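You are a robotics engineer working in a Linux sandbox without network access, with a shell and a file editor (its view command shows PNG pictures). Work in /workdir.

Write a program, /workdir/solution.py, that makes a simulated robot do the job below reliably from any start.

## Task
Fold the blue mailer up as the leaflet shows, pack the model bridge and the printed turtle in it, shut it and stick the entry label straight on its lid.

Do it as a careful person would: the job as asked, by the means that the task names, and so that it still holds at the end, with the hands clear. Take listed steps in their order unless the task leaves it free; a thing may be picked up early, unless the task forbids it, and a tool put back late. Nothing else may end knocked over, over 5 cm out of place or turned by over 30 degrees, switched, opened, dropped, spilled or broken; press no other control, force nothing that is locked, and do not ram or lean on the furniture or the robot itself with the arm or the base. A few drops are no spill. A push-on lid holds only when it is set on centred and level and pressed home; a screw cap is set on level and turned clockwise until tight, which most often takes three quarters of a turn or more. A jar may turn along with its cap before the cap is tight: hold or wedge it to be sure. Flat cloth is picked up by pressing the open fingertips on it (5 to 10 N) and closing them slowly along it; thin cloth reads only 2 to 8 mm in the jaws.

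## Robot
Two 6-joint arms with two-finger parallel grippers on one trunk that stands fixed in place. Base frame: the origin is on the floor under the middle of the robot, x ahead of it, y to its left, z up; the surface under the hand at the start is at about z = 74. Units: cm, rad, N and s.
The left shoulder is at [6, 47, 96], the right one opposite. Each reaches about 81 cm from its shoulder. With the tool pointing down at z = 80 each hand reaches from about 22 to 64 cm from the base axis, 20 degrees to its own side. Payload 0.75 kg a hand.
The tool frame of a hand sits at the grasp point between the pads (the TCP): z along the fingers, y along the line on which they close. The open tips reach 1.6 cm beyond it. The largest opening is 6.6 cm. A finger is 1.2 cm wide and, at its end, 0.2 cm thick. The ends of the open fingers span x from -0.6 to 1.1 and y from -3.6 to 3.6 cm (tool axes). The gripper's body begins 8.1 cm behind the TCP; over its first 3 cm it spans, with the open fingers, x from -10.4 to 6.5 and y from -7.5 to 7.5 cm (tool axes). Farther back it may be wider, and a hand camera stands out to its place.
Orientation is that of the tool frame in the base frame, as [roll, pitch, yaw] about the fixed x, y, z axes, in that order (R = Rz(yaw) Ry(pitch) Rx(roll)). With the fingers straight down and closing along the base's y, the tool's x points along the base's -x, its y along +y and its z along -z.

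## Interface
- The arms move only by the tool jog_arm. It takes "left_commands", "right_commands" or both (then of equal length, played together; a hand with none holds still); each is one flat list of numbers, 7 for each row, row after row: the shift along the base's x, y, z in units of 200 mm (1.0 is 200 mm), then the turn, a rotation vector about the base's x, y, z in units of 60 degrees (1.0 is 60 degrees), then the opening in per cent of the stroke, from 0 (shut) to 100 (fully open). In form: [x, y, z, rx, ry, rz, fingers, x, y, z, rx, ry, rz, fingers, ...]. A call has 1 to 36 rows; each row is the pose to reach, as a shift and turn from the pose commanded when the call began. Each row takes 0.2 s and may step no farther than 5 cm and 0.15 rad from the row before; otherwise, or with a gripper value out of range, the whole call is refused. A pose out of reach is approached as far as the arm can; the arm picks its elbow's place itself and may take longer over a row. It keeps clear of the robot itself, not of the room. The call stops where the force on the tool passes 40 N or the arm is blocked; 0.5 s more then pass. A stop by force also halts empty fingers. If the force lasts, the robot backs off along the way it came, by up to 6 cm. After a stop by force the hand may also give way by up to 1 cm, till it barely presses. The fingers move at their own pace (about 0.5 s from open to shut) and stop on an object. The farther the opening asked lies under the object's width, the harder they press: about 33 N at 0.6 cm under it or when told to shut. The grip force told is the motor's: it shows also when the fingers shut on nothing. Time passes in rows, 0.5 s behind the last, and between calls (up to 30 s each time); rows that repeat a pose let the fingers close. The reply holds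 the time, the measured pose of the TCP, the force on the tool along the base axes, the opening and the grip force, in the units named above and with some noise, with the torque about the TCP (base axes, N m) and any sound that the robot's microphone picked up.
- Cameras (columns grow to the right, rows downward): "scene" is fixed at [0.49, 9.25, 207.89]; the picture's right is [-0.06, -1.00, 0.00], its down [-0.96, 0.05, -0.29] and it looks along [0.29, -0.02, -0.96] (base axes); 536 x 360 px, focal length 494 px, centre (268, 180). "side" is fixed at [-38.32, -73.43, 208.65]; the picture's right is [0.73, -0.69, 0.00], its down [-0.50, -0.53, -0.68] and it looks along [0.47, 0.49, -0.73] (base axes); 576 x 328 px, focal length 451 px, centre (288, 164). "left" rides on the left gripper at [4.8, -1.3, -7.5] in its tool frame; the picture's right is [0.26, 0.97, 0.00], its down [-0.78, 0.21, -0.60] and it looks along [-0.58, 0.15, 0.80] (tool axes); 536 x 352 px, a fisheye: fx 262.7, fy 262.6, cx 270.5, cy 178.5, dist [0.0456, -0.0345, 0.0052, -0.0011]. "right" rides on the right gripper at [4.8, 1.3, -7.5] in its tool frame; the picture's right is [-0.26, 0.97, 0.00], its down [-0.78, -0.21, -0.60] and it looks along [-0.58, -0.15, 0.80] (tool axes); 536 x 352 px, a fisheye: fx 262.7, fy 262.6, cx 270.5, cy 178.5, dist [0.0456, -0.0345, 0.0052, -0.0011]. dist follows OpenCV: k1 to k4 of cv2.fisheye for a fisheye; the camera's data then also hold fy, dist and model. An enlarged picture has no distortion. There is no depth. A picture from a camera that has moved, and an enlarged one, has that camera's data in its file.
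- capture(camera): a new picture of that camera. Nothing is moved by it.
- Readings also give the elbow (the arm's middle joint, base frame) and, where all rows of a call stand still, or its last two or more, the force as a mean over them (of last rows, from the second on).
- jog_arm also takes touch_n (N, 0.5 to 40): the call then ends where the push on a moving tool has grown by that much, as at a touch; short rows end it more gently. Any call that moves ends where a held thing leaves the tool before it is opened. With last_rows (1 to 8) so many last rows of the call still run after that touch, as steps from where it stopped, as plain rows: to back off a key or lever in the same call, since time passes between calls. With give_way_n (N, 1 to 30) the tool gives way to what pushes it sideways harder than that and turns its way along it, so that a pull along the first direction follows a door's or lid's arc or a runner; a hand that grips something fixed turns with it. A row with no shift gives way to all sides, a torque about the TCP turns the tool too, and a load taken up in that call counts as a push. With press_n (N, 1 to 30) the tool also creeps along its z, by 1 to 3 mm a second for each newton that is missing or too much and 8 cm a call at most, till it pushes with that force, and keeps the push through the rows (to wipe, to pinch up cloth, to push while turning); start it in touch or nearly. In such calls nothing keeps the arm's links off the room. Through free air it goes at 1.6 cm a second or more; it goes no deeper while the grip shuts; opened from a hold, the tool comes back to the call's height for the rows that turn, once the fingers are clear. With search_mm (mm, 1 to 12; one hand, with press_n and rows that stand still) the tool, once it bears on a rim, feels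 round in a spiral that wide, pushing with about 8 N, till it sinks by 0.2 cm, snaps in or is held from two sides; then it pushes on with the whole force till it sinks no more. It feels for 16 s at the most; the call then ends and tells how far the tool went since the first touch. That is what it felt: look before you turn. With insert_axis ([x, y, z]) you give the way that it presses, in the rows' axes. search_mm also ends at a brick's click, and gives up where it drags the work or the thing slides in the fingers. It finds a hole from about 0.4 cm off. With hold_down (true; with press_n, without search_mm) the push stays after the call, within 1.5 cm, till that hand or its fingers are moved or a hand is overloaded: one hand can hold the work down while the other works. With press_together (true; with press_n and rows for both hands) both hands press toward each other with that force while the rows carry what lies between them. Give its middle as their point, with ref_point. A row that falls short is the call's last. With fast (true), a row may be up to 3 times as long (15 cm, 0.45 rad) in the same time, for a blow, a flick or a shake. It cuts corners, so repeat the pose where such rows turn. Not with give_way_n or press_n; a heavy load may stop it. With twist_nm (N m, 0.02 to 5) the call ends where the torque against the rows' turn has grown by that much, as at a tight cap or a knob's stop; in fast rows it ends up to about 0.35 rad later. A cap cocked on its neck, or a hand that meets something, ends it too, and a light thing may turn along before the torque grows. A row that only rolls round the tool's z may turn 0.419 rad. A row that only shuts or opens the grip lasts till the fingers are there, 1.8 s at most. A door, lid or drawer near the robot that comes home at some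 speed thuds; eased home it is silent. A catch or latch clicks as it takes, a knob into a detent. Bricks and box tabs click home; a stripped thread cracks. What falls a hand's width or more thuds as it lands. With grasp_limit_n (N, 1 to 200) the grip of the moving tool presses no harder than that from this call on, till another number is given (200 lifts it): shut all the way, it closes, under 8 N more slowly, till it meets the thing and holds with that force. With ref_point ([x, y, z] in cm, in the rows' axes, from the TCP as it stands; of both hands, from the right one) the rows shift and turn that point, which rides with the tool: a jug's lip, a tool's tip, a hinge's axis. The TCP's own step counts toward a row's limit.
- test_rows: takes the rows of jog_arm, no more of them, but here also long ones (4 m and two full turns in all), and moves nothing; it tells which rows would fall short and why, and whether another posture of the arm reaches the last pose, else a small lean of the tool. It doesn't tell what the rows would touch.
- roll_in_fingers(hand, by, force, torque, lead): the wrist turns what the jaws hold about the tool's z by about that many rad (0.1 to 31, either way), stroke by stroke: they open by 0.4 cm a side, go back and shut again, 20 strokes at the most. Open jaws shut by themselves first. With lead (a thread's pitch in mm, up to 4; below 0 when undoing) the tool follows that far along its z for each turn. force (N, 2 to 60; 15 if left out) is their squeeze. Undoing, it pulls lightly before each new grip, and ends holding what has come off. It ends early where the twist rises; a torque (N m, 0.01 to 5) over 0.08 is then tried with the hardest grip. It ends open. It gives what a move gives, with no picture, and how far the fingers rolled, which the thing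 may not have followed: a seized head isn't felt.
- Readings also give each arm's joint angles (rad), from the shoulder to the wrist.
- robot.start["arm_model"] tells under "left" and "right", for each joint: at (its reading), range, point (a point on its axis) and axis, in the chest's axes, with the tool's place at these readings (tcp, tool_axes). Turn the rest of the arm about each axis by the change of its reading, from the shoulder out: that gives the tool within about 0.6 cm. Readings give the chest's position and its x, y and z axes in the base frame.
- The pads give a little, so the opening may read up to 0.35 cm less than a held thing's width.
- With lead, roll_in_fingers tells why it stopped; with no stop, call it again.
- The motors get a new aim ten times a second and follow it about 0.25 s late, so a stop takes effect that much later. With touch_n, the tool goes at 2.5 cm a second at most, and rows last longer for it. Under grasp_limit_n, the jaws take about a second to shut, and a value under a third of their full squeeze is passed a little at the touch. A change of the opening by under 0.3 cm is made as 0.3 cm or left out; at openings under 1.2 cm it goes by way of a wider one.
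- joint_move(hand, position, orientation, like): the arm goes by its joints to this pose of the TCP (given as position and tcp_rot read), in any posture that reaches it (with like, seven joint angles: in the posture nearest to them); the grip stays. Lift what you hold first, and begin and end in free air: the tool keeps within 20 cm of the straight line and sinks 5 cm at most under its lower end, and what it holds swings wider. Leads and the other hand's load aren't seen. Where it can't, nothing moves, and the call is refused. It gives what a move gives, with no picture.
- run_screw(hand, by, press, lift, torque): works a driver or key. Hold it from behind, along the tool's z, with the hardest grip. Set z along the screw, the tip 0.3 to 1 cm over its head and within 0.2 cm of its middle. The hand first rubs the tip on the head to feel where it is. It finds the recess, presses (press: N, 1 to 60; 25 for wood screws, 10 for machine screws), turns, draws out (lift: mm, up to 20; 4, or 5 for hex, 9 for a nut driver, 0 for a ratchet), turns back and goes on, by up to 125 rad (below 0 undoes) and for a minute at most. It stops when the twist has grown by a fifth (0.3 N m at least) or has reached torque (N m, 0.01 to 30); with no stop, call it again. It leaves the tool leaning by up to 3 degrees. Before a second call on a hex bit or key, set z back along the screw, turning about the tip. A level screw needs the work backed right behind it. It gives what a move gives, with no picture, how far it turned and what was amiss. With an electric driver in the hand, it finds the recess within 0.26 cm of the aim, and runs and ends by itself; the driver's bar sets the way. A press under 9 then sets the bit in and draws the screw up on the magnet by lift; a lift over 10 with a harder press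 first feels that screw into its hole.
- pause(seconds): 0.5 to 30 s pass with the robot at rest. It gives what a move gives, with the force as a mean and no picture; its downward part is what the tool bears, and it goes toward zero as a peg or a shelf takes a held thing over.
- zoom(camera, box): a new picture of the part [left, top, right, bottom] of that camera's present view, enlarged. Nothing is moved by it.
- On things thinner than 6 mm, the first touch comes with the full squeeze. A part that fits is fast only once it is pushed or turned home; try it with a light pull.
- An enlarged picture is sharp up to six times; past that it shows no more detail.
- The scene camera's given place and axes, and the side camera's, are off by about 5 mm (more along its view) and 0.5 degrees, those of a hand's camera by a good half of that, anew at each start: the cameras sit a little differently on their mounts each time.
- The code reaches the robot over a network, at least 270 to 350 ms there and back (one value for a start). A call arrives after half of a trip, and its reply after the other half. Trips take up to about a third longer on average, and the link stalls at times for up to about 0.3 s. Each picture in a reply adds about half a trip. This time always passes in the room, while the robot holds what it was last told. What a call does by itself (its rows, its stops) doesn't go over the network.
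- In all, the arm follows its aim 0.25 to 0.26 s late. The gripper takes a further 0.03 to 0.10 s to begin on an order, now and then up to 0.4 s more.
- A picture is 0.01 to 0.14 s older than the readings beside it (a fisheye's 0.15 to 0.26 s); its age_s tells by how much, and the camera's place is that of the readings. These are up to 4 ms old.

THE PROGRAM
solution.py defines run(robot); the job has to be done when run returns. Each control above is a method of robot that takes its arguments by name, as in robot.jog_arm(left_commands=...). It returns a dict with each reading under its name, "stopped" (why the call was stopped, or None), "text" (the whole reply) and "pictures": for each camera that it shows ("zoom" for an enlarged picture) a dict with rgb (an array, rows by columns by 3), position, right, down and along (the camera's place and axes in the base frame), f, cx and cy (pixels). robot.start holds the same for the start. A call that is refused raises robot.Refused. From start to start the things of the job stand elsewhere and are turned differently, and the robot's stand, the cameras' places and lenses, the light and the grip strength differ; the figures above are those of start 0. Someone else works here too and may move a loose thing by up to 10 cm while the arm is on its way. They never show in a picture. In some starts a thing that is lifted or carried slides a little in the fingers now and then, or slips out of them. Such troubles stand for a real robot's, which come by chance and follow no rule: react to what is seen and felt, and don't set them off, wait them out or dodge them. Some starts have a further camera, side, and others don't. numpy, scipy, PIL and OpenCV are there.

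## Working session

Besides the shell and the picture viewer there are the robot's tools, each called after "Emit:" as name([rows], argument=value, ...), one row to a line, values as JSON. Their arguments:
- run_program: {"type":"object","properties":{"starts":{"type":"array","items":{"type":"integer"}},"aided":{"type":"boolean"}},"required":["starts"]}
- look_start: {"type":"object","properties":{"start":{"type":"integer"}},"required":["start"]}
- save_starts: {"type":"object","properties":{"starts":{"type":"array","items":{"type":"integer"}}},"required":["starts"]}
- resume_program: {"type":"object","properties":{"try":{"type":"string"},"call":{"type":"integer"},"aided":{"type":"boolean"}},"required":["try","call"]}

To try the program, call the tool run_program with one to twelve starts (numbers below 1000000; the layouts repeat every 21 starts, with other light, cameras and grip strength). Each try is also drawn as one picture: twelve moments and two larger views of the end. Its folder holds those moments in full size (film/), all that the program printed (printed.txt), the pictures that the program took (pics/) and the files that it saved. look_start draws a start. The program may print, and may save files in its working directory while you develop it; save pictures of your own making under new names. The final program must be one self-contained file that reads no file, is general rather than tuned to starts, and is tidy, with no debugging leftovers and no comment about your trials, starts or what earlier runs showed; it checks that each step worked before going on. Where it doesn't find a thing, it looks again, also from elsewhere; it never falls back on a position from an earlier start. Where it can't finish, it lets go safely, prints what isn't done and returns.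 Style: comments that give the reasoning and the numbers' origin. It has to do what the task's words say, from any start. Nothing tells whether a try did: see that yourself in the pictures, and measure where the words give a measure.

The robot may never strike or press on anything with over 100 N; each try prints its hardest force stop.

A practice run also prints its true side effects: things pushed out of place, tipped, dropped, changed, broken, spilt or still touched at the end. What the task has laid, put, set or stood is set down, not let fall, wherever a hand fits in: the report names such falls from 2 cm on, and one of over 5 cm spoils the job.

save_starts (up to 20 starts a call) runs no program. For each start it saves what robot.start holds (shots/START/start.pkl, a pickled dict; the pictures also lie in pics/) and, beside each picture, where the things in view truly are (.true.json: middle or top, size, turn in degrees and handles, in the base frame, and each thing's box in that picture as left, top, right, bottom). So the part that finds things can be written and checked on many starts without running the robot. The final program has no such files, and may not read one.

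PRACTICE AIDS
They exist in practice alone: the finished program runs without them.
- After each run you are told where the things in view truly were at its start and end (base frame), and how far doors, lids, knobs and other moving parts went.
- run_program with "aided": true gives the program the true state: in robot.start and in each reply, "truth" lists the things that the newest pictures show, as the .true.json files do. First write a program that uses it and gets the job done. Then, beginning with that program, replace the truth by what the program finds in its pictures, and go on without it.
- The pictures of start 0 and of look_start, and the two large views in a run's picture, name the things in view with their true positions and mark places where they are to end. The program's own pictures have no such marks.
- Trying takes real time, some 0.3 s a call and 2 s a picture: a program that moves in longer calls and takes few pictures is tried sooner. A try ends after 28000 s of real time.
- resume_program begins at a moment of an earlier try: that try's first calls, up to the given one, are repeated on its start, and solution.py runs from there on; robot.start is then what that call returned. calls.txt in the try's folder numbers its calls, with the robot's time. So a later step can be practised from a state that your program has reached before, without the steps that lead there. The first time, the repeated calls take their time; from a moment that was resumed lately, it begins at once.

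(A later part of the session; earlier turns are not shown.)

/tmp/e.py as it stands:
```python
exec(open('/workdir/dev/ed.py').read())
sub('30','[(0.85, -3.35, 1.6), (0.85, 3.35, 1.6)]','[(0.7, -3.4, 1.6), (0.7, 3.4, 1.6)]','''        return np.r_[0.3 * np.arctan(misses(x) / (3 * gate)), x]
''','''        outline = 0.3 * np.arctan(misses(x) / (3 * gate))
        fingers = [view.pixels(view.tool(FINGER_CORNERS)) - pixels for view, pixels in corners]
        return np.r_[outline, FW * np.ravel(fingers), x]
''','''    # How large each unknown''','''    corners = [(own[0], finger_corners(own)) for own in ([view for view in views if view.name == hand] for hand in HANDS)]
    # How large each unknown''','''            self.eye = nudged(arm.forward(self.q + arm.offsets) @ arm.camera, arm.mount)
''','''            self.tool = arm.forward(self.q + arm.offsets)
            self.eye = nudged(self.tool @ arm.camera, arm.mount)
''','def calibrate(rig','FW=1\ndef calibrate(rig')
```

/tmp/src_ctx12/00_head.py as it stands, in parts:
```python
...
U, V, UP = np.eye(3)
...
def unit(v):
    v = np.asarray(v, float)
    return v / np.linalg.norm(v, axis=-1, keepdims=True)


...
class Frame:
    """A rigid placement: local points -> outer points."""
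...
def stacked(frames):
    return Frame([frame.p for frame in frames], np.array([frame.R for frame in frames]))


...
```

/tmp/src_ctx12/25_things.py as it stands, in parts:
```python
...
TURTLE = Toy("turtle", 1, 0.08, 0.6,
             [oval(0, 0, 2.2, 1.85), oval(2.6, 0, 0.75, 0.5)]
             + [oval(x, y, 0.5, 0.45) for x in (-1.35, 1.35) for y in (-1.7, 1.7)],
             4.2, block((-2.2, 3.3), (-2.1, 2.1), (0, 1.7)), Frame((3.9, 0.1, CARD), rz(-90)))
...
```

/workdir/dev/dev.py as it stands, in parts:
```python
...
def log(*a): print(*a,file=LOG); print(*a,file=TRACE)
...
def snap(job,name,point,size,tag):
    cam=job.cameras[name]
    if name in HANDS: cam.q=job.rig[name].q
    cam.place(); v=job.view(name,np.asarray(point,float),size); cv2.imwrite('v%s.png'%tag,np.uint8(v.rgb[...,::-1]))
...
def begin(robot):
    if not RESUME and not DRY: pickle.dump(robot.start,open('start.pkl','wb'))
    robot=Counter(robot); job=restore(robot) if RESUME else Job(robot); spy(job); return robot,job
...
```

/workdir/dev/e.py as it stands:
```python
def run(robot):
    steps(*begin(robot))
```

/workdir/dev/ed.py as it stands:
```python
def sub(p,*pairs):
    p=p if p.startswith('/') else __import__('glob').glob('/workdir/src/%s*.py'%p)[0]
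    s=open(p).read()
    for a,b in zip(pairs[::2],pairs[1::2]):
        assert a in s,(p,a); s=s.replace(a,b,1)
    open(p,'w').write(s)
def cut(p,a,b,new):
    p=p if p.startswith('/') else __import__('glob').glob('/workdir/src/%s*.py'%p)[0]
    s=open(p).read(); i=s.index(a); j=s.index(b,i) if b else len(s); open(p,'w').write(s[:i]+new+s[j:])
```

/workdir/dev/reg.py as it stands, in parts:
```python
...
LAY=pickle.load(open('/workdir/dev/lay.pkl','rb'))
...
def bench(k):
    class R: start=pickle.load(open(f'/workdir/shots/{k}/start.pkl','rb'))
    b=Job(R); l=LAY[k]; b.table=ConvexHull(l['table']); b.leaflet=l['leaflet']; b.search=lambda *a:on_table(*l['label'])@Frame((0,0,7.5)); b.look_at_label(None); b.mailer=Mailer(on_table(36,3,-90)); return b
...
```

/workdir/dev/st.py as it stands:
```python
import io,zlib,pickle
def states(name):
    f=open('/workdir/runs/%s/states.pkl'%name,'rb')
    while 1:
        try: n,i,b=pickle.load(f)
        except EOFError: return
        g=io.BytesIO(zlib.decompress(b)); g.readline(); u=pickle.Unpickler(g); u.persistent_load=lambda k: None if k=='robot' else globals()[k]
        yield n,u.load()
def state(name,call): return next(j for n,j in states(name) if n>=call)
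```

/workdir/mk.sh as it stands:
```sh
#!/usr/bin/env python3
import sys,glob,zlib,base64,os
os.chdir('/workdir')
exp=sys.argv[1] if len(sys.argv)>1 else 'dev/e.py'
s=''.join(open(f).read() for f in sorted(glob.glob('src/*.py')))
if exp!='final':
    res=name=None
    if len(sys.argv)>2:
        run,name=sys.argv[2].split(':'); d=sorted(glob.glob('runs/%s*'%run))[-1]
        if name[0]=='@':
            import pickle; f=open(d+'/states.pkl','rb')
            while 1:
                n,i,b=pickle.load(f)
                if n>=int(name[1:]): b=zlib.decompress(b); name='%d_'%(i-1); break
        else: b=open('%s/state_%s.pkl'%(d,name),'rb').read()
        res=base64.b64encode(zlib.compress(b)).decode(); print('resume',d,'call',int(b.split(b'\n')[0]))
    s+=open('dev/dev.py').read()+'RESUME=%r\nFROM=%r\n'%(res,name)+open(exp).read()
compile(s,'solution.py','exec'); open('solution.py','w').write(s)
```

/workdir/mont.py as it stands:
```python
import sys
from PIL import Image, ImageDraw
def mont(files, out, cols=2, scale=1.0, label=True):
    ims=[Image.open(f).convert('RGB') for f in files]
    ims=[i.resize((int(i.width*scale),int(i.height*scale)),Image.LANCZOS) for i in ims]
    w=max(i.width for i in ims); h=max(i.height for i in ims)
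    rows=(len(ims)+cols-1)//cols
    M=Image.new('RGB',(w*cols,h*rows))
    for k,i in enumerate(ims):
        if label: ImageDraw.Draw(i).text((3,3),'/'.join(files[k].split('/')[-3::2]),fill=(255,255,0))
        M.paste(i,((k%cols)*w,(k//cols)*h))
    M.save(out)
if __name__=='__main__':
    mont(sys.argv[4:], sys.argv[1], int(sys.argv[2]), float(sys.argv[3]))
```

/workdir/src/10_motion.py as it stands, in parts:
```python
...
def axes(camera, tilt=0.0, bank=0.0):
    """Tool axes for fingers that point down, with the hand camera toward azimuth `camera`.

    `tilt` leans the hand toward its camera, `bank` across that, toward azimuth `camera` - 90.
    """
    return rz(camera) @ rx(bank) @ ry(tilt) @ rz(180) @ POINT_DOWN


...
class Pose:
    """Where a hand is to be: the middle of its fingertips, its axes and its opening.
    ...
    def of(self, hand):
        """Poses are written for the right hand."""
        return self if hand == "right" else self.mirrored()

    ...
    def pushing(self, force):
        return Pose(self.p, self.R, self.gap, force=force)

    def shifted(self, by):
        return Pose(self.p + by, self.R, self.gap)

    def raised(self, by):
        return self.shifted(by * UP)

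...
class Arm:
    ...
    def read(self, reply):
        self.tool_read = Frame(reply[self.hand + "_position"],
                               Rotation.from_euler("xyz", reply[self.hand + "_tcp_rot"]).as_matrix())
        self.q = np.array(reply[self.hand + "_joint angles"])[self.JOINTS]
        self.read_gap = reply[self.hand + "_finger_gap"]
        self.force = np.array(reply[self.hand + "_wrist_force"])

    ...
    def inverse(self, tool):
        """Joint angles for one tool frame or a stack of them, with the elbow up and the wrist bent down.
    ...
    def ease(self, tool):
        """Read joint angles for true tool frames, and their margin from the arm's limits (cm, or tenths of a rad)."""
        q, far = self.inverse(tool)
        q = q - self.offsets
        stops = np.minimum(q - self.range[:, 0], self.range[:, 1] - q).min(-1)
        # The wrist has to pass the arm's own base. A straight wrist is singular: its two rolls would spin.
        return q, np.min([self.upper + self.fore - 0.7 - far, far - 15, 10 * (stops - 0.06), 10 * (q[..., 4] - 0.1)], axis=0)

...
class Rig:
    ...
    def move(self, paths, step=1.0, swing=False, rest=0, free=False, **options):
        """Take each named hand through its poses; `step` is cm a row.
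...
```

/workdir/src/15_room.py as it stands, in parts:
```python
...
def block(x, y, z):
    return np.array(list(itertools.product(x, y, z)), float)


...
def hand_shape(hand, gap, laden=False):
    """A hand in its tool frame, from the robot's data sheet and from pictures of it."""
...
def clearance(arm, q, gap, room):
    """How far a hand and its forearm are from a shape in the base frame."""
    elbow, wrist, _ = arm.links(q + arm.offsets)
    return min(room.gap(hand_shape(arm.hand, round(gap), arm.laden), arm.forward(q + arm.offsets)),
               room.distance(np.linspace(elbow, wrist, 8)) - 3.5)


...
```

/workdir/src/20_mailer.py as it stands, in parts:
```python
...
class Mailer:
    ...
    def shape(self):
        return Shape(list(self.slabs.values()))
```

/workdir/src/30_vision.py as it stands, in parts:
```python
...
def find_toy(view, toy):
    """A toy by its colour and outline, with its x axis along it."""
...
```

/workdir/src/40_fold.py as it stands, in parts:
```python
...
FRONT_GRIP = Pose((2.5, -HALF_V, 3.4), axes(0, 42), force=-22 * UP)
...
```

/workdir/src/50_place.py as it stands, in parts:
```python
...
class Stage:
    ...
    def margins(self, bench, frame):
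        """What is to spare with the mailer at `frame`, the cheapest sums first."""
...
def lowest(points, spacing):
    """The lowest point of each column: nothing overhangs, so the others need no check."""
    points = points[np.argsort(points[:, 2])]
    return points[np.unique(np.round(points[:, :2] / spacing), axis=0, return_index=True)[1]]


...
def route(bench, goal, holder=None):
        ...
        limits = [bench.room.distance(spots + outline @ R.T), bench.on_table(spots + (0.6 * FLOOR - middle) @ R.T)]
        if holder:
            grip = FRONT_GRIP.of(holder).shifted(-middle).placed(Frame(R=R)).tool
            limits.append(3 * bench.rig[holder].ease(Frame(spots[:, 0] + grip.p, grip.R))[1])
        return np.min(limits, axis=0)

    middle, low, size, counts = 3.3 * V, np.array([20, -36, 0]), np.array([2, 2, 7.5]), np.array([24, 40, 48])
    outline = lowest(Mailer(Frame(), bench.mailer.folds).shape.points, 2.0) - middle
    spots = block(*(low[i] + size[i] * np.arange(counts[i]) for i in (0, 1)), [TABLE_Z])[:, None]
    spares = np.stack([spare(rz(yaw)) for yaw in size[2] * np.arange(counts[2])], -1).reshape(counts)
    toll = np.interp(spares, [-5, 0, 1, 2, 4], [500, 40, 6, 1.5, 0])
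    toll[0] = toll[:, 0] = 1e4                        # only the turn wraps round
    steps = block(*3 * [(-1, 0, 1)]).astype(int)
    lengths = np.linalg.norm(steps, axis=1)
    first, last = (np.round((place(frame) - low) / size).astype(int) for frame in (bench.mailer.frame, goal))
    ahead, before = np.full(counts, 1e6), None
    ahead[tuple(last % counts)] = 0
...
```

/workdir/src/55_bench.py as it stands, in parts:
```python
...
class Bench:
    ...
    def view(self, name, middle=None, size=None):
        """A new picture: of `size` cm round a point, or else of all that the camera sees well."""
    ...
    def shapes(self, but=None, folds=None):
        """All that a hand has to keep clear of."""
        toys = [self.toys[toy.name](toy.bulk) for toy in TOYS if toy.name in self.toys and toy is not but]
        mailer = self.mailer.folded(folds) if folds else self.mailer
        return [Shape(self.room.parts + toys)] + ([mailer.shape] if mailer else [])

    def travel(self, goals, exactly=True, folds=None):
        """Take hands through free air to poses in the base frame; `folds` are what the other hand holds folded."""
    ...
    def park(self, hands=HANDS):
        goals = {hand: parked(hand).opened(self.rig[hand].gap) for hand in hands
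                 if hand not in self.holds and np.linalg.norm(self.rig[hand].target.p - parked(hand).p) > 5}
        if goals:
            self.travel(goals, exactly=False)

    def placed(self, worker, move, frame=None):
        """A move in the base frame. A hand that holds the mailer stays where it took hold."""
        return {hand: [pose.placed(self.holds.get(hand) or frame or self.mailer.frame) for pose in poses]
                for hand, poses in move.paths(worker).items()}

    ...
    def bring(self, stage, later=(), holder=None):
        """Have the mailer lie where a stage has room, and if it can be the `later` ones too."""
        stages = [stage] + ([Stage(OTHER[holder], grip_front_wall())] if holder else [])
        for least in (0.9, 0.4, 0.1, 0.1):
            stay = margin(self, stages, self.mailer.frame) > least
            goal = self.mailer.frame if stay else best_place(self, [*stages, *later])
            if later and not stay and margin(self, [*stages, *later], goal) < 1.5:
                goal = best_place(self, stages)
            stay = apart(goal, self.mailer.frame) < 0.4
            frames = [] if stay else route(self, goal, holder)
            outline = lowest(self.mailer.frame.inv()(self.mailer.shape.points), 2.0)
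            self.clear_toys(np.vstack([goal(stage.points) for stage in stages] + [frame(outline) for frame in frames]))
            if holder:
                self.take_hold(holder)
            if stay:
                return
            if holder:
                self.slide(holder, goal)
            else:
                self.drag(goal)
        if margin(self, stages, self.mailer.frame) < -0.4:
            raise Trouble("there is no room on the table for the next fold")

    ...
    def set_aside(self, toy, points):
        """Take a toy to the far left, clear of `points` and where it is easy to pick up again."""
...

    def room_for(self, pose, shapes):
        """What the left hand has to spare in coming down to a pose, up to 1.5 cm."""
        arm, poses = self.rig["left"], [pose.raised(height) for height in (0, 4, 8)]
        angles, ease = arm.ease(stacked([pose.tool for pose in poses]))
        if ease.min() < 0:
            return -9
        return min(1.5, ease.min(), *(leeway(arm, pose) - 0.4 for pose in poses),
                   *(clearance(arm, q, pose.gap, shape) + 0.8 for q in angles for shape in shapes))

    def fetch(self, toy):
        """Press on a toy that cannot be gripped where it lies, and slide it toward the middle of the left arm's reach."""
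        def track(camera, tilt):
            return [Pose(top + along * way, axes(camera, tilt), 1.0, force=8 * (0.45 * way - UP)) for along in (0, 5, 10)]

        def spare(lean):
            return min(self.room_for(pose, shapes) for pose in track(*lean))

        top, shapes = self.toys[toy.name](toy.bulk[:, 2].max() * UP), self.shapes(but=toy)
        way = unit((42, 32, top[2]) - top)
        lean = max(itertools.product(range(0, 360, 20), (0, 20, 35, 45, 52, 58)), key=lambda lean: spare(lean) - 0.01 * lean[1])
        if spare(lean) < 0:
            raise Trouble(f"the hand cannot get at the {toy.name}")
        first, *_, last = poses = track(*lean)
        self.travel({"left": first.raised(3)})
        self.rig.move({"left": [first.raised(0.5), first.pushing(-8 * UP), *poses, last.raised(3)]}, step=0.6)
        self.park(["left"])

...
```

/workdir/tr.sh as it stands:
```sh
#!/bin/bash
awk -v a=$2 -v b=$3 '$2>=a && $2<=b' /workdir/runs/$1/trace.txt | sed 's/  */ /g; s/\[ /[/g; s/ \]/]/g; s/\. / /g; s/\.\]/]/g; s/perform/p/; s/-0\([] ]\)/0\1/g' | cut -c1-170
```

View /workdir/runs/106_start53/film.png

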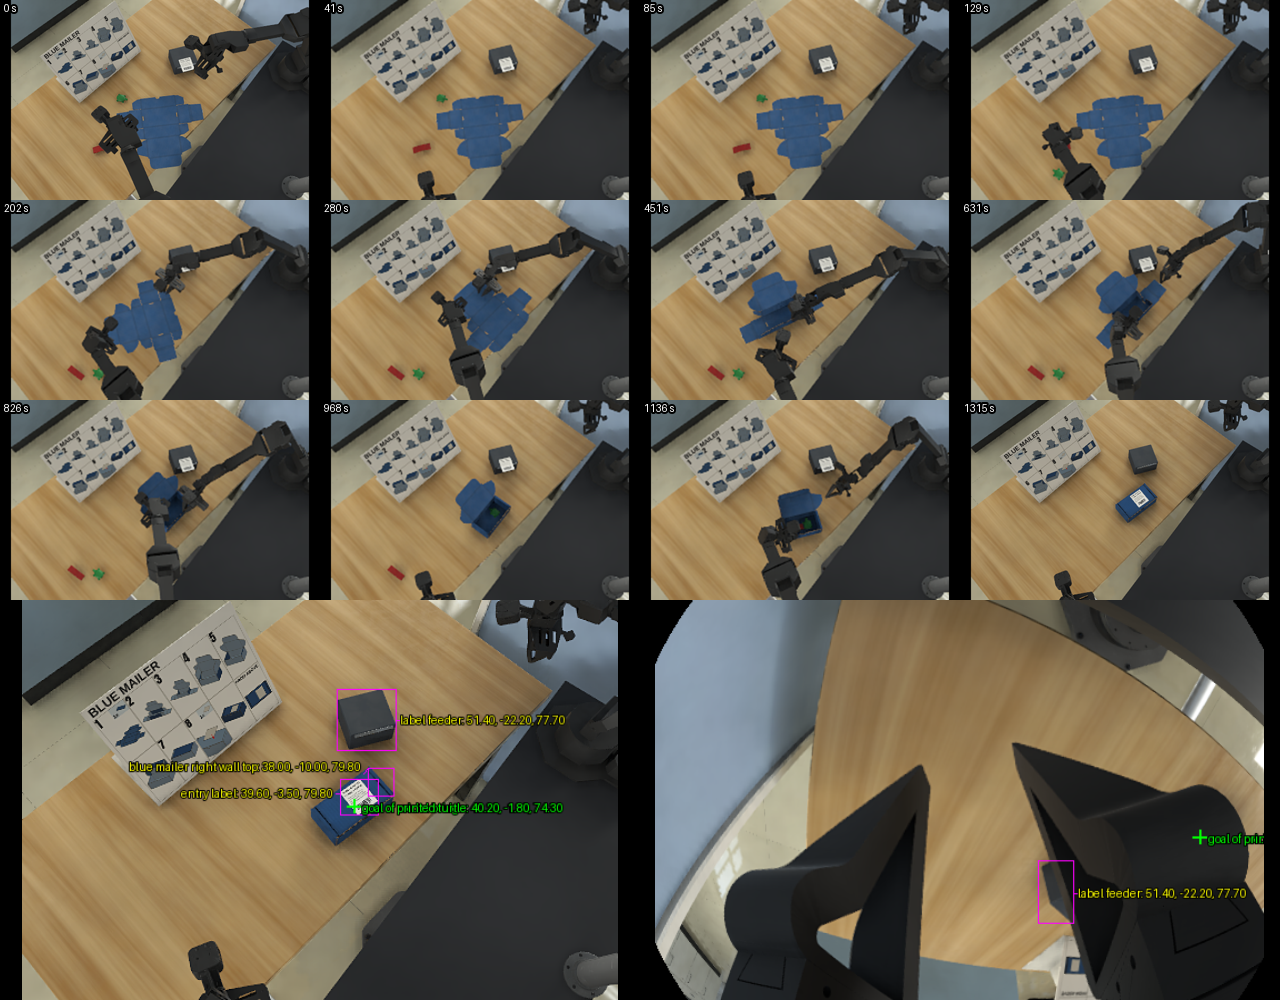

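```bash
cd /workdir && python3 - <<'E'
exec(open('dev/ed.py').read())
sub('50','''        if holder:
            grip = FRONT_GRIP.of(holder).shifted(-middle).placed(Frame(R=R)).tool
            limits.append(3 * bench.rig[holder].ease(Frame(spots[:, 0] + grip.p, grip.R))[1])
''','''        if holder:
            limits.append(3 * bench.rig[holder].ease(Frame(spots[:, 0] + R @ grip.p, R @ grip.R))[1])
''','''    spots = block(*(low''','''    if holder:
        grip = FRONT_GRIP.of(holder).shifted(-middle).tool
        outline = np.vstack([outline, lowest(grip(hand_shape(holder, 0).points), 1.5)])
    spots = block(*(low''')
E
cat > dev/x.py <<'E'
def run(robot):
    robot,job=begin(robot)
    job.set_aside(TURTLE,job.mailer.shape.points)
E
./mk.sh dev/x.py 102_start53:@46; sed -n '/^def toy_patch/,/^def find_label/p' src/30_vision.py; ls runs/106_start47/pics | sed -n 20,32p
```

```text
resume runs/102_start53 call 46
def toy_patch(view, toy):
    """The middle of the largest patch of a toy's colour, and its area (cm2)."""
    cells = np.argwhere(largest_patch(BENCH.seen(view, np.float32(view.shows(toy)), TABLE_Z + toy.level) > 0.5))
    return BENCH.points(cells.sum(0)[::-1] / max(len(cells), 1)), len(cells) / BENCH.scale ** 2


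def find_toy(view, toy):
    """A toy by its colour and outline, with its x axis along it."""
    middle = toy_patch(view, toy)[0]
    chart = Chart(middle - 7, middle + 7, 12)
    mask = chart.seen(view, np.float32(view.shows(toy)), TABLE_Z + toy.level)
    place, match = best_match(chart, 2 * mask - 1, toy.outlines, 0.7)
    return place if match > 0.65 else None


FINGER_CORNERS = np.array([(0.7, -3.4, 1.6), (0.7, 3.4, 1.6)])      # of the open fingers' ends, tool frame


def finger_corners(views):
    """Where a hand's camera shows them: the farthest points of what is grey and dark in all its views."""
    camera = copy.copy(views[0])
    camera.eye = camera.rig[camera.name].camera
    beside = np.sort([np.maximum(np.ptp(view.rgb, axis=2) / view.level, view.light - 0.45) for view in views], axis=0)[-2]
    found = []
    for corner in FINGER_CORNERS:
        expected, root = camera.pixels([corner, corner * (0, 1.25, 1)])
        pixels = expected + block(*2 * [np.arange(-20, 20, 0.25)], [0])[:, :2]
        values = sample(beside, pixels).reshape(160, 160)
        finger = pixels[largest_patch(values < np.percentile(values, 65) / 2).ravel()]
        found.append(finger[np.argsort(finger @ (root - expected))[:30]].mean(0))
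    return np.array(found)


def calibrate(rig, views, blank):
    """Fit the joints' offsets and the cameras' mounts so that all views agree on the flat blank's outline.

    Returns where the blank truly lies, and how far its edges remain off (pixels).
    """
    chart, flat = Chart((-30, -20), (30, 35), 40), Mailer(Frame())
    mask = chart.drawn(flat.slabs.values())
    beyond = (cv2.distanceTransform(1 - mask, cv2.DIST_L2, 0) - cv2.distanceTransform(mask, cv2.DIST_L2, 0)) / chart.scale
    edges = [view.card_edges() for view in views]
    corners = [(own[0], finger_corners(own)) for own in ([view for view in views if view.name == hand] for hand in HANDS)]
    # How large each unknown may be (cm and rad), after the robot's data sheet. The last is the blur's
    # share in the outline (pixels).
    sizes = np.r_[2 * ([0.02, 0.02, 0.02, 0.04, 0.04, 0.04] + [0.3] * 3 + [0.005] * 3),
                  0.5, 0.5, 1.0, [0.009] * 3, 5, 5, 0.1, 0.5]

    def adopt(x):
        x = x * sizes
        for hand, part in zip(HANDS, x[:24].reshape(2, 2, 6)):
            rig[hand].offsets, rig[hand].mount = part
        rig.scene_mount = x[24:30]
        for view in views:
            view.place()
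        return blank @ Frame((x[30], x[31], 0), rz(np.degrees(x[32]))), x[33]

    def distances(view, pixels, frame):
        return sample(beyond, chart.cells(frame.inv()(view.points(pixels, TABLE_Z + CARD))))

    def misses(x):
        frame, blur = adopt(x)
        return np.concatenate([distances(view, pixels, frame) / grain - blur for view, pixels, grain in chosen])

    def cost(x, gate):
        """Stray pixels count little; so does each of the others, for those of a view share their errors."""
        outline = 0.3 * np.arctan(misses(x) / (3 * gate))
        fingers = [view.pixels(view.tool(FINGER_CORNERS)) - pixels for view, pixels in corners]
        return np.r_[outline, np.ravel(fingers), x]

    x = np.zeros(len(sizes))
    for gate in (5, 2.5, 1.2, 0.5, 0.25):
        frame, chosen = adopt(x)[0], []
        for view, (pixels, out) in zip(views, edges):
            here = distances(view, pixels, frame)
            grain = np.linalg.norm(view.points(pixels + out, TABLE_Z) - view.points(pixels, TABLE_Z), axis=1)
            agrees = distances(view, pixels + out, frame) - here > 0.6 * grain
            keep = np.flatnonzero(agrees & (np.abs(here) < gate) & (grain < 0.5))
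            keep = keep[::len(keep) // 300 + 1]
            chosen.append((view, pixels[keep], grain[keep]))
        x = least_squares(cost, x, lambda x, gate: approx_fprime(x, cost, 0.01, gate), max_nfev=12, args=(gate,)).x
    return adopt(x)[0], np.median(np.abs(misses(x)))


def fit_mailer(views, mailer, loose, doubts):
    """Bring the model to the pictures: its place, and the creases that are `loose`.

    `doubts` gives a range of angles for each crease that may be anywhere in it. Differences are
    blurred, less and less, so that edges attract each other from afar and still settle finely.
    """
    def model(x):
        return Mailer(on_table(*x[:3]), {**mailer.folds, **dict(zip(loose, x[3:]))})

    def differences(x, blur):
        guess, parts = model(x), []
        for view, (known, blue) in zip(views, evidence):
            shrink = min(1, view.grain(mailer.frame.p) / blur)
            coarse = cv2.resize(view.render(guess) * known - blue, None, fx=shrink, fy=shrink, interpolation=cv2.INTER_AREA)
            parts.append(cv2.GaussianBlur(coarse, (0, 0), 1).ravel())
        return np.concatenate(parts)

    def scan():
        for name, (low, high) in doubts.items():
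            i = 3 + loose.index(name)
            tries = [np.r_[x[:i], angle, x[i + 1:]] for angle in (x[i], *range(low, high + 1, 5))]
            costs = [np.sum(differences(t, 0.25) ** 2) + 0.01 * abs(t[i] - mailer.folds[name])
                     + 100 * max(0, TABLE_Z - 0.4 - model(t).slabs[name][:, 2].min()) for t in tries]
            x[i] = expected[i] = tries[np.argmin(costs)][i]

    evidence = [(np.abs(view.card), np.maximum(view.card, 0)) for view in views]
    expected = np.array([*mailer.frame.p[:2], mailer.frame.yaw, *(mailer.folds[name] for name in loose)])
    levers = np.array([1, 1, 4] + [5 if name == "lid" else 9 for name in loose])      # what shifts an edge by 1 cm
    trust = np.array([0.1] * 3 + [0.4] * len(loose))
    x = expected.copy()
    for blur in (1.2, 1.0, 0.6, 0.5, 0.3, 0.2, 0.2):
        if blur in (1.2, 0.5):
            scan()
        slopes = np.array([(differences(x + d, blur) - differences(x - d, blur)) / blur for d in np.diag(levers) * blur / 2])
        pull = slopes @ differences(x, blur) + trust ** 2 * (x - expected) / levers
        x -= levers * np.clip(np.linalg.solve(slopes @ slopes.T + np.diag(trust ** 2), pull), -2 * blur, 2 * blur)
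    return model(x)


def agreement(view, mailer):
    """How well a view bears the model out, inside its outline and 1.5 cm round it: up to 1."""
    inside = view.render(mailer)
    pattern = 2.0 * inside - cv2.dilate(inside, np.ones((int(3 / view.grain(mailer.frame.p)),) * 2))
    return np.sum(pattern * view.card) / (1 + np.sum(np.abs(pattern * view.card)))

016_zoom.png
017_zoom.json
017_zoom.png
020_zoom.json
020_zoom.png
022_zoom.json
022_zoom.png
025_zoom.json
025_zoom.png
027_zoom.json
027_zoom.png
030_zoom.json
030_zoom.png
```

Emit:
resume_program(try="102_start53", call=46, aided=true)

```text
start 53: the program crashed; ended at 102 s after 1 calls; force stops 0; side effects: none; picture: runs/107_start53/film.png
truly, at the start (base frame, cm): blue mailer middle [42.2, 7.8, 74.1], turned 46.0 degrees; model bridge middle [53.2, 36.8, 74.9], turned 54.0 degrees; blue mailer inside top [41.9, 8.1, 74.3], turned 46.0 degrees; printed turtle middle [62.5, 12.3, 74.8], turned -155.0 degrees; entry label middle [47.5, -19.5, 81.5], turned -125.0 degrees; blue mailer right lid wing middle [38.3, 25.1, 74.1], turned to 0.0 degrees (shut 90.0, open 0.0); blue mailer right back ear middle [44.2, 20.5, 74.1], turned to 0.0 degrees (shut 90.0, open 0.0); blue mailer left inner wall middle [29.8, -5.2, 74.1], turned to 0.0 degrees (shut 90.0, open 0.0); blue mailer left wall top middle [31.9, -2.9, 74.1], turned to -0.0 degrees (shut 90.0, open 0.0); blue mailer left front ear middle [40.3, -4.8, 74.1], turned to -0.0 degrees (shut 90.0, open 0.0); blue mailer left outer wall middle [34.1, -0.6, 74.1], turned to -0.0 degrees (shut 90.0, open 0.0); blue mailer lid middle [31.5, 18.1, 74.1], turned to -0.0 degrees (shut 90.0, open 0.0); blue mailer right wall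 top middle [52.6, 18.6, 74.1], turned to -0.0 degrees (shut 90.0, open 0.0); blue mailer tuck flap middle [26.5, 22.9, 74.1], turned to -0.0 degrees (shut 90.0, open 0.0); blue mailer right inner wall middle [54.7, 20.8, 74.1], turned to -0.0 degrees (shut 90.0, open 0.0); blue mailer right outer wall middle [50.3, 16.3, 74.1], turned to -0.0 degrees (shut 90.0, open 0.0)
truly, at the end (base frame, cm): blue mailer middle [42.2, 7.8, 74.1], turned 46.0 degrees; model bridge middle [53.2, 36.8, 74.9], turned 54.0 degrees; blue mailer inside top [41.9, 8.1, 74.3], turned 46.0 degrees; printed turtle middle [67.4, 5.7, 74.8], turned -150.0 degrees; entry label middle [47.5, -19.5, 81.5], turned -125.0 degrees; blue mailer right lid wing middle [38.3, 25.1, 74.1], turned to 0.0 degrees (shut 90.0, open 0.0); blue mailer tuck flap middle [26.5, 22.9, 74.1], turned to -0.0 degrees (shut 90.0, open 0.0); blue mailer lid middle [31.5, 18.1, 74.1], turned to -0.0 degrees (shut 90.0, open 0.0); blue mailer right back ear middle [44.2, 20.5, 74.1], turned to 0.0 degrees (shut 90.0, open 0.0); label feeder middle [51.4, -22.2, 77.7], turned -125.0 degrees; blue mailer back wall middle [36.8, 13.0, 74.1], turned to -0.0 degrees (shut 90.0, open 0.0)
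truly, parts that move: blue mailer right lid wing turns from 90 (shut) to 0 (open) degrees: 0 at the start, 0 to 0 on the way, 0 at the end; blue mailer right back ear turns from 90 (shut) to 0 (open) degrees: 0 at the start, 0 to 0 on the way, 0 at the end; blue mailer left inner wall turns from 90 (shut) to 0 (open) degrees: 0 at the start, 0 to 0 on the way, 0 at the end; blue mailer left wall top turns from 90 (shut) to 0 (open) degrees: -0 at the start, -0 to -0 on the way, -0 at the end; blue mailer left front ear turns from 90 (shut) to 0 (open) degrees: -0 at the start, -0 to -0 on the way, -0 at the end; blue mailer left outer wall turns from 90 (shut) to 0 (open) degrees: -0 at the start, -0 to -0 on the way, -0 at the end; blue mailer lid turns from 90 (shut) to 0 (open) degrees: -0 at the start, -0 to -0 on the way, -0 at the end; blue mailer right wall top turns from 90 (shut) to 0 (open) degrees: -0 at the start, -0 to -0 on the way, -0 at the end
Traceback (most recent call last):
  File "solution.py", line 2355, in run
    job.set_aside(TURTLE,job.mailer.shape.points)
    ~~~~~~~~~~~~~^^^^^^^^^^^^^^^^^^^^^^^^^^^^^^^^
  File "solution.py", line 1905, in set_aside
    self.carry(toy, lambda: [on_table(x, y, yaw) for yaw in (0, 180)], skews=(0, -20, 20, -35, 35))
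    ~~~~~~~~~~^^^^^^^^^^^^^^^^^^^^^^^^^^^^^^^^^^^^^^^^^^^^^^^^^^^^^^^^^^^^^^^^^^^^^^^^^^^^^^^^^^^^^
  File "solution.py", line 2273, in f
    r=old(s,*a,**k); after(s,r,*a,**k); return r
  File "solution.py", line 1956, in carry
    self.fetch(toy)
    ~~~~~~~~~~^^^^^
  File "solution.py", line 1928, in fetch
    raise Trouble(f"the hand cannot get at the {toy.name}")
<run_path>.Trouble: the hand cannot get at the turtle
```

```bash
cd /workdir && ./tr.sh 107_start53 46 90; cat runs/107_start53/printed.txt | tail
```

```text
    self.carry(toy, lambda: [on_table(x, y, yaw) for yaw in (0, 180)], skews=(0, -20, 20, -35, 35))
    ~~~~~~~~~~^^^^^^^^^^^^^^^^^^^^^^^^^^^^^^^^^^^^^^^^^^^^^^^^^^^^^^^^^^^^^^^^^^^^^^^^^^^^^^^^^^^^^
  File "solution.py", line 2273, in f
    r=old(s,*a,**k); after(s,r,*a,**k); return r
  File "solution.py", line 1956, in carry
    self.fetch(toy)
    ~~~~~~~~~~^^^^^
  File "solution.py", line 1928, in fetch
    raise Trouble(f"the hand cannot get at the {toy.name}")
<run_path>.Trouble: the hand cannot get at the turtle
```

```bash
cd /workdir && cat > /tmp/a10.py <<'E'
exec(open('/workdir/dev/reg.py').read().split("if __name__")[0]); exec(open('/workdir/dev/st.py').read())
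j=state('102_start53',46); arm=j.rig['left']; print(arm.upper,arm.fore,arm.reach,j.leaflet[:,:].round(1))
top=np.array([67.4,5.7,75.7])
for cam in (100,120,140,160,180):
  for tilt in (35,45,52,58,64):
    poses=[Pose(top,axes(cam,tilt),1).raised(h) for h in (0,4,8)]
    q,e=arm.ease(stacked([p.tool for p in poses]))
    print(cam,tilt,e,[np.array([clearance(arm,a,1,s) for a in q]) for s in j.shapes(but=TURTLE)]) if e[0]>-1 else 0
for k,l in enumerate(LAY if isinstance(LAY,list) else [LAY[i] for i in range(21)]): print(k,[(np.round(l[n][:2]),round(np.hypot(l[n][0]-6,l[n][1]-47))) for n in l if n in('turtle','bridge')] or l.keys())
E
OMP_NUM_THREADS=1 python3 /tmp/a10.py; python3 mont.py /tmp/v.png 3 0.9 runs/107_start53/pics/*47_zoom.png runs/106_start47/pics/052_zoom.png runs/106_start47/pics/054_zoom.png
```

```text
30.583371298795694 29.998434959177455 19.97181514034215 [[ 72.8 -14.   65. ]
 [ 72.8 -14.   74. ]
 [ 77.3  28.7  65. ]
 [ 77.3  28.7  74. ]
 [ 87.  -15.5  65. ]
 [ 87.  -15.5  74. ]
 [ 91.5  27.3  65. ]
 [ 91.5  27.3  74. ]
 [ 86.7 -15.5 101.5]
 [ 91.2  27.3 101.5]]
140 45 [-0.9 -0.1  0.5] [array([ 6.9,  8.7, 10.5]), array([2.6, 6.6, 9.3])]
140 52 [-0.3  0.6  1.3] [array([ 7. ,  8.8, 10.6]), array([1.8, 6. , 9.3])]
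140 58 [-0.1  0.4  0.9] [array([ 7. ,  8.8, 10.7]), array([1.2, 4.9, 8.9])]
140 64 [-0.2  0.5  0.2] [array([ 7. ,  8.8, 10.6]), array([0.5, 3.8, 7.8])]
160 52 [-0.6  0.3  1. ] [array([ 7.1,  8.9, 10.8]), array([2. , 6. , 9.1])]
160 58 [-0.4  0.5  1.3] [array([ 7.2,  9. , 10.8]), array([1.2, 4.9, 8.9])]
160 64 [-0.4  0.6  1.4] [array([ 7.2,  9. , 10.8]), array([0.4, 3.8, 7.8])]
0 [(array([44., 23.]), 45), (array([40., 38.]), 35)]
1 [(array([54., 33.]), 50), (array([37., 40.]), 32)]
2 [(array([58., 15.]), 61), (array([26., 13.]), 39)]
3 [(array([30., 34.]), 27), (array([44., 41.]), 39)]
4 [(array([53., 28.]), 51), (array([46., 39.]), 41)]
5 [(array([48., 39.]), 42), (array([22., 33.]), 21)]
6 [(array([28., 27.]), 29), (array([38., 21.]), 41)]
7 [(array([47., 18.]), 51), (array([47., 35.]), 43)]
8 [(array([57., 12.]), 62), (array([37., 25.]), 38)]
9 [(array([42., 14.]), 49), (array([24., 16.]), 36)]
10 [(array([34., 29.]), 33), (array([48., 28.]), 46)]
11 [(array([53., 37.]), 48), (array([62., 12.]), 66)]
12 [(array([53., 35.]), 49), (array([44., 44.]), 38)]
13 [(array([44., 15.]), 50), (array([47., 26.]), 46)]
14 [(array([35., 45.]), 29), (array([24., 38.]), 21)]
15 [(array([40., 29.]), 39), (array([52., 29.]), 50)]
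16 [(array([43., 14.]), 50), (array([46., 24.]), 46)]
17 [(array([64., 27.]), 62), (array([35., 30.]), 33)]
18 [(array([56., 34.]), 51), (array([40., 44.]), 35)]
19 [(array([39., 35.]), 35), (array([52., 37.]), 48)]
20 [(array([28., 28.]), 29), (array([58., 18.]), 60)]Traceback (most recent call last):
  File "/workdir/mont.py", line 14, in <module>
    mont(sys.argv[4:], sys.argv[1], int(sys.argv[2]), float(sys.argv[3]))
    ~~~~^^^^^^^^^^^^^^^^^^^^^^^^^^^^^^^^^^^^^^^^^^^^^^^^^^^^^^^^^^^^^^^^^
  File "/workdir/mont.py", line 4, in mont
    ims=[Image.open(f).convert('RGB') for f in files]
         ~~~~~~~~~~^^^
    fp = builtins.open(filename, "rb")
FileNotFoundError: [Errno 2] No such file or directory: 'runs/107_start53/pics/*47_zoom.png'
```

View /tmp/v.png

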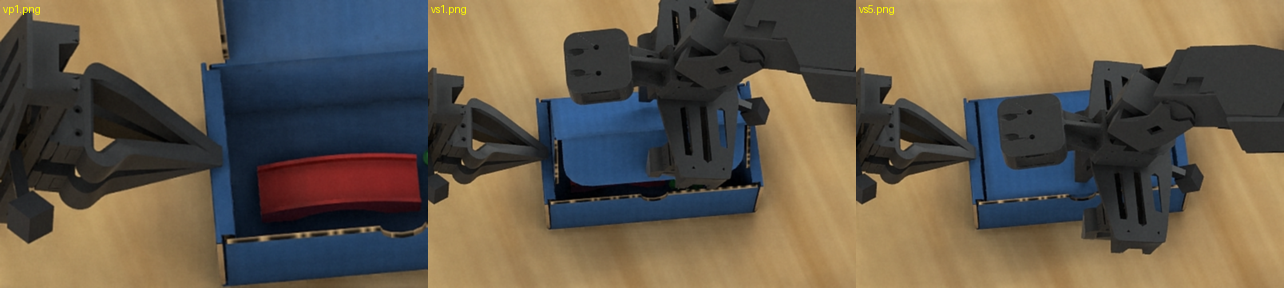

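```bash
cd /workdir && cat > /tmp/a10.py <<'E'
exec(open('/workdir/dev/reg.py').read().split("if __name__")[0]); exec(open('/workdir/dev/st.py').read())
np.set_printoptions(precision=2)
j=state('102_start53',46); arm=j.rig['left']; print(arm.shoulder,arm.range.T,arm.crook,arm.offsets)
top=np.array([67.4,5.7,75.7])
for cam in (140,146,152):
  for tilt in (45,52,58,64):
    print(cam,tilt,*arm.inverse(Pose(top,axes(cam,tilt),1).tool))
E
OMP_NUM_THREADS=1 python3 /tmp/a10.py; ls runs/107_start53/pics runs/106_start47/pics | grep png | sed -n '1,4p;24,32p' | tr '\n' ' '
```

```text
[ 6.03 47.01 96.01] [[-3.05 -1.82  0.03 -3.05 -1.83 -3.05]
 [ 3.05  1.22  3.11  3.05  2.2   3.05]] 0.19583463867269169 [ 0.   -0.01  0.01 -0.01  0.01 -0.06]
140 45 [ 0.57  1.25  0.62  0.2   0.5  -0.27] 59.20847100744743
140 52 [ 0.56  1.19  0.82  0.44  0.26 -0.51] 57.66113157986319
140 58 [ 0.56  1.17  0.92  1.23  0.13 -1.31] 56.618211972468735
140 64 [ 0.56  1.17  0.99  2.38  0.19 -2.45] 55.86497861350097
146 45 [ 0.59  1.24  0.64  0.    0.48 -0.  ] 59.103315759814585
146 52 [ 0.59  1.18  0.83  0.    0.22 -0.01] 57.54047253661118
146 58 [ 0.59  1.16  0.94  0.03  0.03 -0.04] 56.48570985791469
146 64 [ 0.59  1.17  1.    3.13  0.15 -3.13] 55.72241136682407
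152 45 [ 0.62  1.25  0.62 -0.19  0.5   0.26] 59.20473777610708
152 52 [ 0.62  1.18  0.82 -0.43  0.26  0.5 ] 57.65684858586261
152 58 [ 0.63  1.17  0.92 -1.23  0.12  1.3 ] 56.61350915141424
152 64 [ 0.63  1.17  0.99 -2.39  0.18  2.46] 55.859919073828365
000_left.png 000_right.png 000_scene.png 000_side.png 052_zoom.png 054_zoom.png 057_zoom.png 059_zoom.png 062_zoom.png 065_zoom.png 066_zoom.png 067_zoom.png 069_zoom.png 
```

```bash
cd /workdir && python3 - <<'E'
exec(open('dev/ed.py').read())
sub('55','''    def room_for(self, pose, shapes):
        """What the left hand has to spare in coming down to a pose, up to 1.5 cm."""
''','''    def room_for(self, pose, shapes, stretch=0.0):
        """What the left hand has to spare in coming down to a pose, if the arm may `stretch` into its margins."""
''','''        if ease.min() < 0:
            return -9
        return min(1.5, ease.min(), *(leeway''','''        if ease.min() + stretch < 0:
            return -9
        return min(1.5, ease.min() + stretch, *(leeway''','self.room_for(pose, shapes) for pose in track(*lean))','self.room_for(pose, shapes, 0.38) for pose in track(*lean))',
'range(0, 360, 20), (0, 20, 35, 45, 52, 58))','range(0, 360, 15), (0, 20, 35, 45, 50, 54))')
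E
./mk.sh dev/x.py 102_start53:@46;  python3 mont.py /tmp/v.png 3 0.9 runs/106_start47/pics/052_zoom.png runs/106_start47/pics/054_zoom.png runs/106_start47/pics/059_zoom.png; grep -n 'zoom' runs/106_start47/calls.txt | sed -n 24,34p | cut -c1-150; ls runs/106_start47/pics/*.png | sed -n 28,36p
```

```text
resume runs/102_start53 call 46
47:47 100.0 s zoom
49:49 107.5 s zoom
50:50 108.3 s zoom
51:51 114.4 s zoom
52:52 115.4 s zoom
54:54 122.3 s zoom
59:59 135.8 s zoom
61:61 143.0 s zoom
70:70 168.6 s zoom
71:71 169.2 s zoom
72:72 169.8 s zoom
runs/106_start47/pics/062_zoom.png
runs/106_start47/pics/065_zoom.png
runs/106_start47/pics/066_zoom.png
runs/106_start47/pics/067_zoom.png
runs/106_start47/pics/069_zoom.png
runs/106_start47/pics/072_zoom.png
runs/106_start47/pics/078_zoom.png
runs/106_start47/pics/081_zoom.png
runs/106_start47/pics/092_zoom.png
```

Emit:
resume_program(try="102_start53", call=46, aided=true)

```text
start 53: the program crashed; ended at 203 s after 20 calls; force stops 0; side effects: none; picture: runs/108_start53/film.png
truly, at the start (base frame, cm): blue mailer middle [42.2, 7.8, 74.1], turned 46.0 degrees; model bridge middle [53.2, 36.8, 74.9], turned 54.0 degrees; blue mailer inside top [41.9, 8.1, 74.3], turned 46.0 degrees; printed turtle middle [62.5, 12.3, 74.8], turned -155.0 degrees; entry label middle [47.5, -19.5, 81.5], turned -125.0 degrees; blue mailer right lid wing middle [38.3, 25.1, 74.1], turned to 0.0 degrees (shut 90.0, open 0.0); blue mailer right back ear middle [44.2, 20.5, 74.1], turned to 0.0 degrees (shut 90.0, open 0.0); blue mailer left inner wall middle [29.8, -5.2, 74.1], turned to 0.0 degrees (shut 90.0, open 0.0); blue mailer left wall top middle [31.9, -2.9, 74.1], turned to -0.0 degrees (shut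 90.0, open 0.0); blue mailer left front ear middle [40.3, -4.8, 74.1], turned to -0.0 degrees (shut 90.0, open 0.0); blue mailer left outer wall middle [34.1, -0.6, 74.1], turned to -0.0 degrees (shut 90.0, open 0.0); blue mailer lid middle [31.5, 18.1, 74.1], turned to -0.0 degrees (shut 90.0, open 0.0); blue mailer right wall top middle [52.6, 18.6, 74.1], turned to -0.0 degrees (shut 90.0, open 0.0); blue mailer tuck flap middle [26.5, 22.9, 74.1], turned to -0.0 degrees (shut 90.0, open 0.0); blue mailer right inner wall middle [54.7, 20.8, 74.1], turned to -0.0 degrees (shut 90.0, open 0.0); blue mailer right outer wall middle [50.3, 16.3, 74.1], turned to -0.0 degrees (shut 90.0, open 0.0)
truly, at the end (base frame, cm): blue mailer middle [42.2, 7.8, 74.1], turned 46.0 degrees; model bridge middle [53.2, 36.8, 74.9], turned 54.0 degrees; blue mailer inside top [41.9, 8.1, 74.3], turned 46.0 degrees; printed turtle middle [67.3, 5.7, 74.8], turned -150.0 degrees; entry label middle [47.5, -19.5, 81.5], turned -125.0 degrees; blue mailer right lid wing middle [38.3, 25.1, 74.1], turned to 0.0 degrees (shut 90.0, open 0.0); blue mailer tuck flap middle [26.5, 22.9, 74.1], turned to -0.0 degrees (shut 90.0, open 0.0); blue mailer lid middle [31.5, 18.1, 74.1], turned to -0.0 degrees (shut 90.0, open 0.0); blue mailer right back ear middle [44.2, 20.5, 74.1], turned to 0.0 degrees (shut 90.0, open 0.0); label feeder middle [51.4, -22.2, 77.7], turned -125.0 degrees; blue mailer back wall middle [36.8, 13.0, 74.1], turned to -0.0 degrees (shut 90.0, open 0.0)
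truly, parts that move: blue mailer right lid wing turns from 90 (shut) to 0 (open) degrees: 0 at the start, 0 to 0 on the way, 0 at the end; blue mailer right back ear turns from 90 (shut) to 0 (open) degrees: 0 at the start, 0 to 0 on the way, 0 at the end; blue mailer left inner wall turns from 90 (shut) to 0 (open) degrees: 0 at the start, 0 to 0 on the way, 0 at the end; blue mailer left wall top turns from 90 (shut) to 0 (open) degrees: -0 at the start, -0 to -0 on the way, -0 at the end; blue mailer left front ear turns from 90 (shut) to 0 (open) degrees: -0 at the start, -0 to -0 on the way, -0 at the end; blue mailer left outer wall turns from 90 (shut) to 0 (open) degrees: -0 at the start, -0 to -0 on the way, -0 at the end; blue mailer lid turns from 90 (shut) to 0 (open) degrees: -0 at the start, -0 to -0 on the way, -0 at the end; blue mailer right wall top turns from 90 (shut) to 0 (open) degrees: -0 at the start, -0 to -0 on the way, -0 at the end
Traceback (most recent call last):
  File "solution.py", line 2355, in run
    job.set_aside(TURTLE,job.mailer.shape.points)
    ~~~~~~~~~~~~~^^^^^^^^^^^^^^^^^^^^^^^^^^^^^^^^
  File "solution.py", line 1905, in set_aside
    self.carry(toy, lambda: [on_table(x, y, yaw) for yaw in (0, 180)], skews=(0, -20, 20, -35, 35))
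    ~~~~~~~~~~^^^^^^^^^^^^^^^^^^^^^^^^^^^^^^^^^^^^^^^^^^^^^^^^^^^^^^^^^^^^^^^^^^^^^^^^^^^^^^^^^^^^^
  File "solution.py", line 2273, in f
    r=old(s,*a,**k); after(s,r,*a,**k); return r
  File "solution.py", line 1988, in carry
    raise Trouble(f"the {toy.name} could not be carried")
<run_path>.Trouble: the turtle could not be carried
```

```bash
cd /workdir && ./tr.sh 108_start53 46 90
```

```text
 m 48 f l [16.5 -19.8 4.7] e[0 -0.3 0.1] F[-2 7 4] g1.0
 m 49 f l [16.8 -9.8 4.7] e[0 0.2 -0.2] F[2 -6 -7] g1.0
 m 50 f l [20.1 39.7 22] e[0 0.1 -0.1] F[3 -3 0] g1.0
 m 52 f l [16.5 -19.8 4.7] e[-0.2 0 0.2] F[-2 6 5] g1.0
 m 53 f l [16.8 -9.8 4.7] e[0.2 0.2 -0.1] F[1 -7 -6] g1.0
 m 54 f l [20.1 39.7 22] e[0 0.1 0] F[4 -3 1] g1.0
 m 56 f l [16.5 -19.8 4.7] e[-0.1 0.2 0.1] F[-3 7 4] g1.0
 m 57 f l [16.8 -9.8 4.7] e[0.3 0.2 -0.1] F[2 -7 -6] g1.0
 m 58 f l [20.1 39.7 22] e[-0.1 0 -0.2] F[4 -3 0] g1.0
 m 60 f l [16.5 -19.8 4.7] e[-0.1 -0.1 0.3] F[-1 9 4] g1.0
 m 61 f l [16.7 -9.8 4.7] e[0.3 0.2 -0.1] F[1 -7 -7] g1.0
 m 62 f l [20.1 39.7 22] e[-0.1 0 0.2] F[4 -3 0] g1.0
 m 64 f l [16.5 -19.8 4.7] e[-0.1 0.1 -0.1] F[-3 7 5] g1.0
 m 65 f l [16.7 -9.8 4.7] e[0.3 0.1 -0.3] F[1 -5 -6] g1.0
 m 66 f l [20.1 39.7 22] e[0.2 0.1 -0.1] F[3 -2 0] g1.0
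```

```bash
cd /workdir && cat > dev/x.py <<'E'
def run(robot):
    robot,job=begin(robot); rig=job.rig; toy=TURTLE
    for k,(z,gap,f) in enumerate(((1.7,1.0,8),(1.2,2.2,8))):
        job.toys[toy.name]=find_toy(job.view('scene'),toy)
        top=job.toys[toy.name](z*UP); way=unit((42,32,top[2])-top)
        poses=[Pose(top+a*way,axes(150,50),gap,force=f*(.45*way-UP)) for a in (0,2,5)]
        job.travel({'left':poses[0].raised(3)})
        rig.move({'left':[poses[0].raised(.5),poses[0].pushing(-f*UP)]},step=.6,rest=2); snap(job,'scene',top,10,'a%d'%k); snap(job,'left',top,8,'b%d'%k)
        rig.move({'left':poses[:2]},step=.6,rest=2); snap(job,'scene',top,10,'c%d'%k); log(robot.T['printed turtle']['centre'],top)
        rig.move({'left':poses[1].raised(3)}); job.park(['left'])
E
./mk.sh dev/x.py 102_start53:@46
```

```text
resume runs/102_start53 call 46
```

Emit:
resume_program(try="102_start53", call=46, aided=true)

```text
start 53: the program ran to its end; ended at 145 s after 18 calls; force stops 0; side effects: none; picture: runs/109_start53/film.png
truly, at the start (base frame, cm): blue mailer middle [42.2, 7.8, 74.1], turned 46.0 degrees; model bridge middle [53.2, 36.8, 74.9], turned 54.0 degrees; blue mailer inside top [41.9, 8.1, 74.3], turned 46.0 degrees; printed turtle middle [62.5, 12.3, 74.8], turned -155.0 degrees; entry label middle [47.5, -19.5, 81.5], turned -125.0 degrees; blue mailer right lid wing middle [38.3, 25.1, 74.1], turned to 0.0 degrees (shut 90.0, open 0.0); blue mailer right back ear middle [44.2, 20.5, 74.1], turned to 0.0 degrees (shut 90.0, open 0.0); blue mailer left inner wall middle [29.8, -5.2, 74.1], turned to 0.0 degrees (shut 90.0, open 0.0); blue mailer left wall top middle [31.9, -2.9, 74.1], turned to -0.0 degrees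 (shut 90.0, open 0.0); blue mailer left front ear middle [40.3, -4.8, 74.1], turned to -0.0 degrees (shut 90.0, open 0.0); blue mailer left outer wall middle [34.1, -0.6, 74.1], turned to -0.0 degrees (shut 90.0, open 0.0); blue mailer lid middle [31.5, 18.1, 74.1], turned to -0.0 degrees (shut 90.0, open 0.0); blue mailer right wall top middle [52.6, 18.6, 74.1], turned to -0.0 degrees (shut 90.0, open 0.0); blue mailer tuck flap middle [26.5, 22.9, 74.1], turned to -0.0 degrees (shut 90.0, open 0.0); blue mailer right inner wall middle [54.7, 20.8, 74.1], turned to -0.0 degrees (shut 90.0, open 0.0); blue mailer right outer wall middle [50.3, 16.3, 74.1], turned to -0.0 degrees (shut 90.0, open 0.0)
truly, at the end (base frame, cm): blue mailer middle [42.2, 7.8, 74.1], turned 46.0 degrees; model bridge middle [53.2, 36.8, 74.9], turned 54.0 degrees; blue mailer inside top [41.9, 8.1, 74.3], turned 46.0 degrees; printed turtle middle [67.4, 6.3, 74.8], turned -152.0 degrees; entry label middle [47.5, -19.5, 81.5], turned -125.0 degrees; blue mailer tuck flap middle [26.5, 22.9, 74.1], turned to -0.0 degrees (shut 90.0, open 0.0); blue mailer right lid wing middle [38.3, 25.1, 74.1], turned to 0.0 degrees (shut 90.0, open 0.0); blue mailer lid middle [31.5, 18.1, 74.1], turned to -0.0 degrees (shut 90.0, open 0.0); blue mailer right back ear middle [44.2, 20.5, 74.1], turned to 0.0 degrees (shut 90.0, open 0.0); label feeder middle [51.4, -22.2, 77.7], turned -125.0 degrees; blue mailer back wall middle [36.8, 13.0, 74.1], turned to -0.0 degrees (shut 90.0, open 0.0)
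truly, parts that move: blue mailer right lid wing turns from 90 (shut) to 0 (open) degrees: 0 at the start, 0 to 0 on the way, 0 at the end; blue mailer right back ear turns from 90 (shut) to 0 (open) degrees: 0 at the start, 0 to 0 on the way, 0 at the end; blue mailer left inner wall turns from 90 (shut) to 0 (open) degrees: 0 at the start, 0 to 0 on the way, 0 at the end; blue mailer left wall top turns from 90 (shut) to 0 (open) degrees: -0 at the start, -0 to -0 on the way, -0 at the end; blue mailer left front ear turns from 90 (shut) to 0 (open) degrees: -0 at the start, -0 to -0 on the way, -0 at the end; blue mailer left outer wall turns from 90 (shut) to 0 (open) degrees: -0 at the start, -0 to -0 on the way, -0 at the end; blue mailer lid turns from 90 (shut) to 0 (open) degrees: -0 at the start, -0 to -0 on the way, -0 at the end; blue mailer right wall top turns from 90 (shut) to 0 (open) degrees: -0 at the start, -0 to -0 on the way, -0 at the end
```

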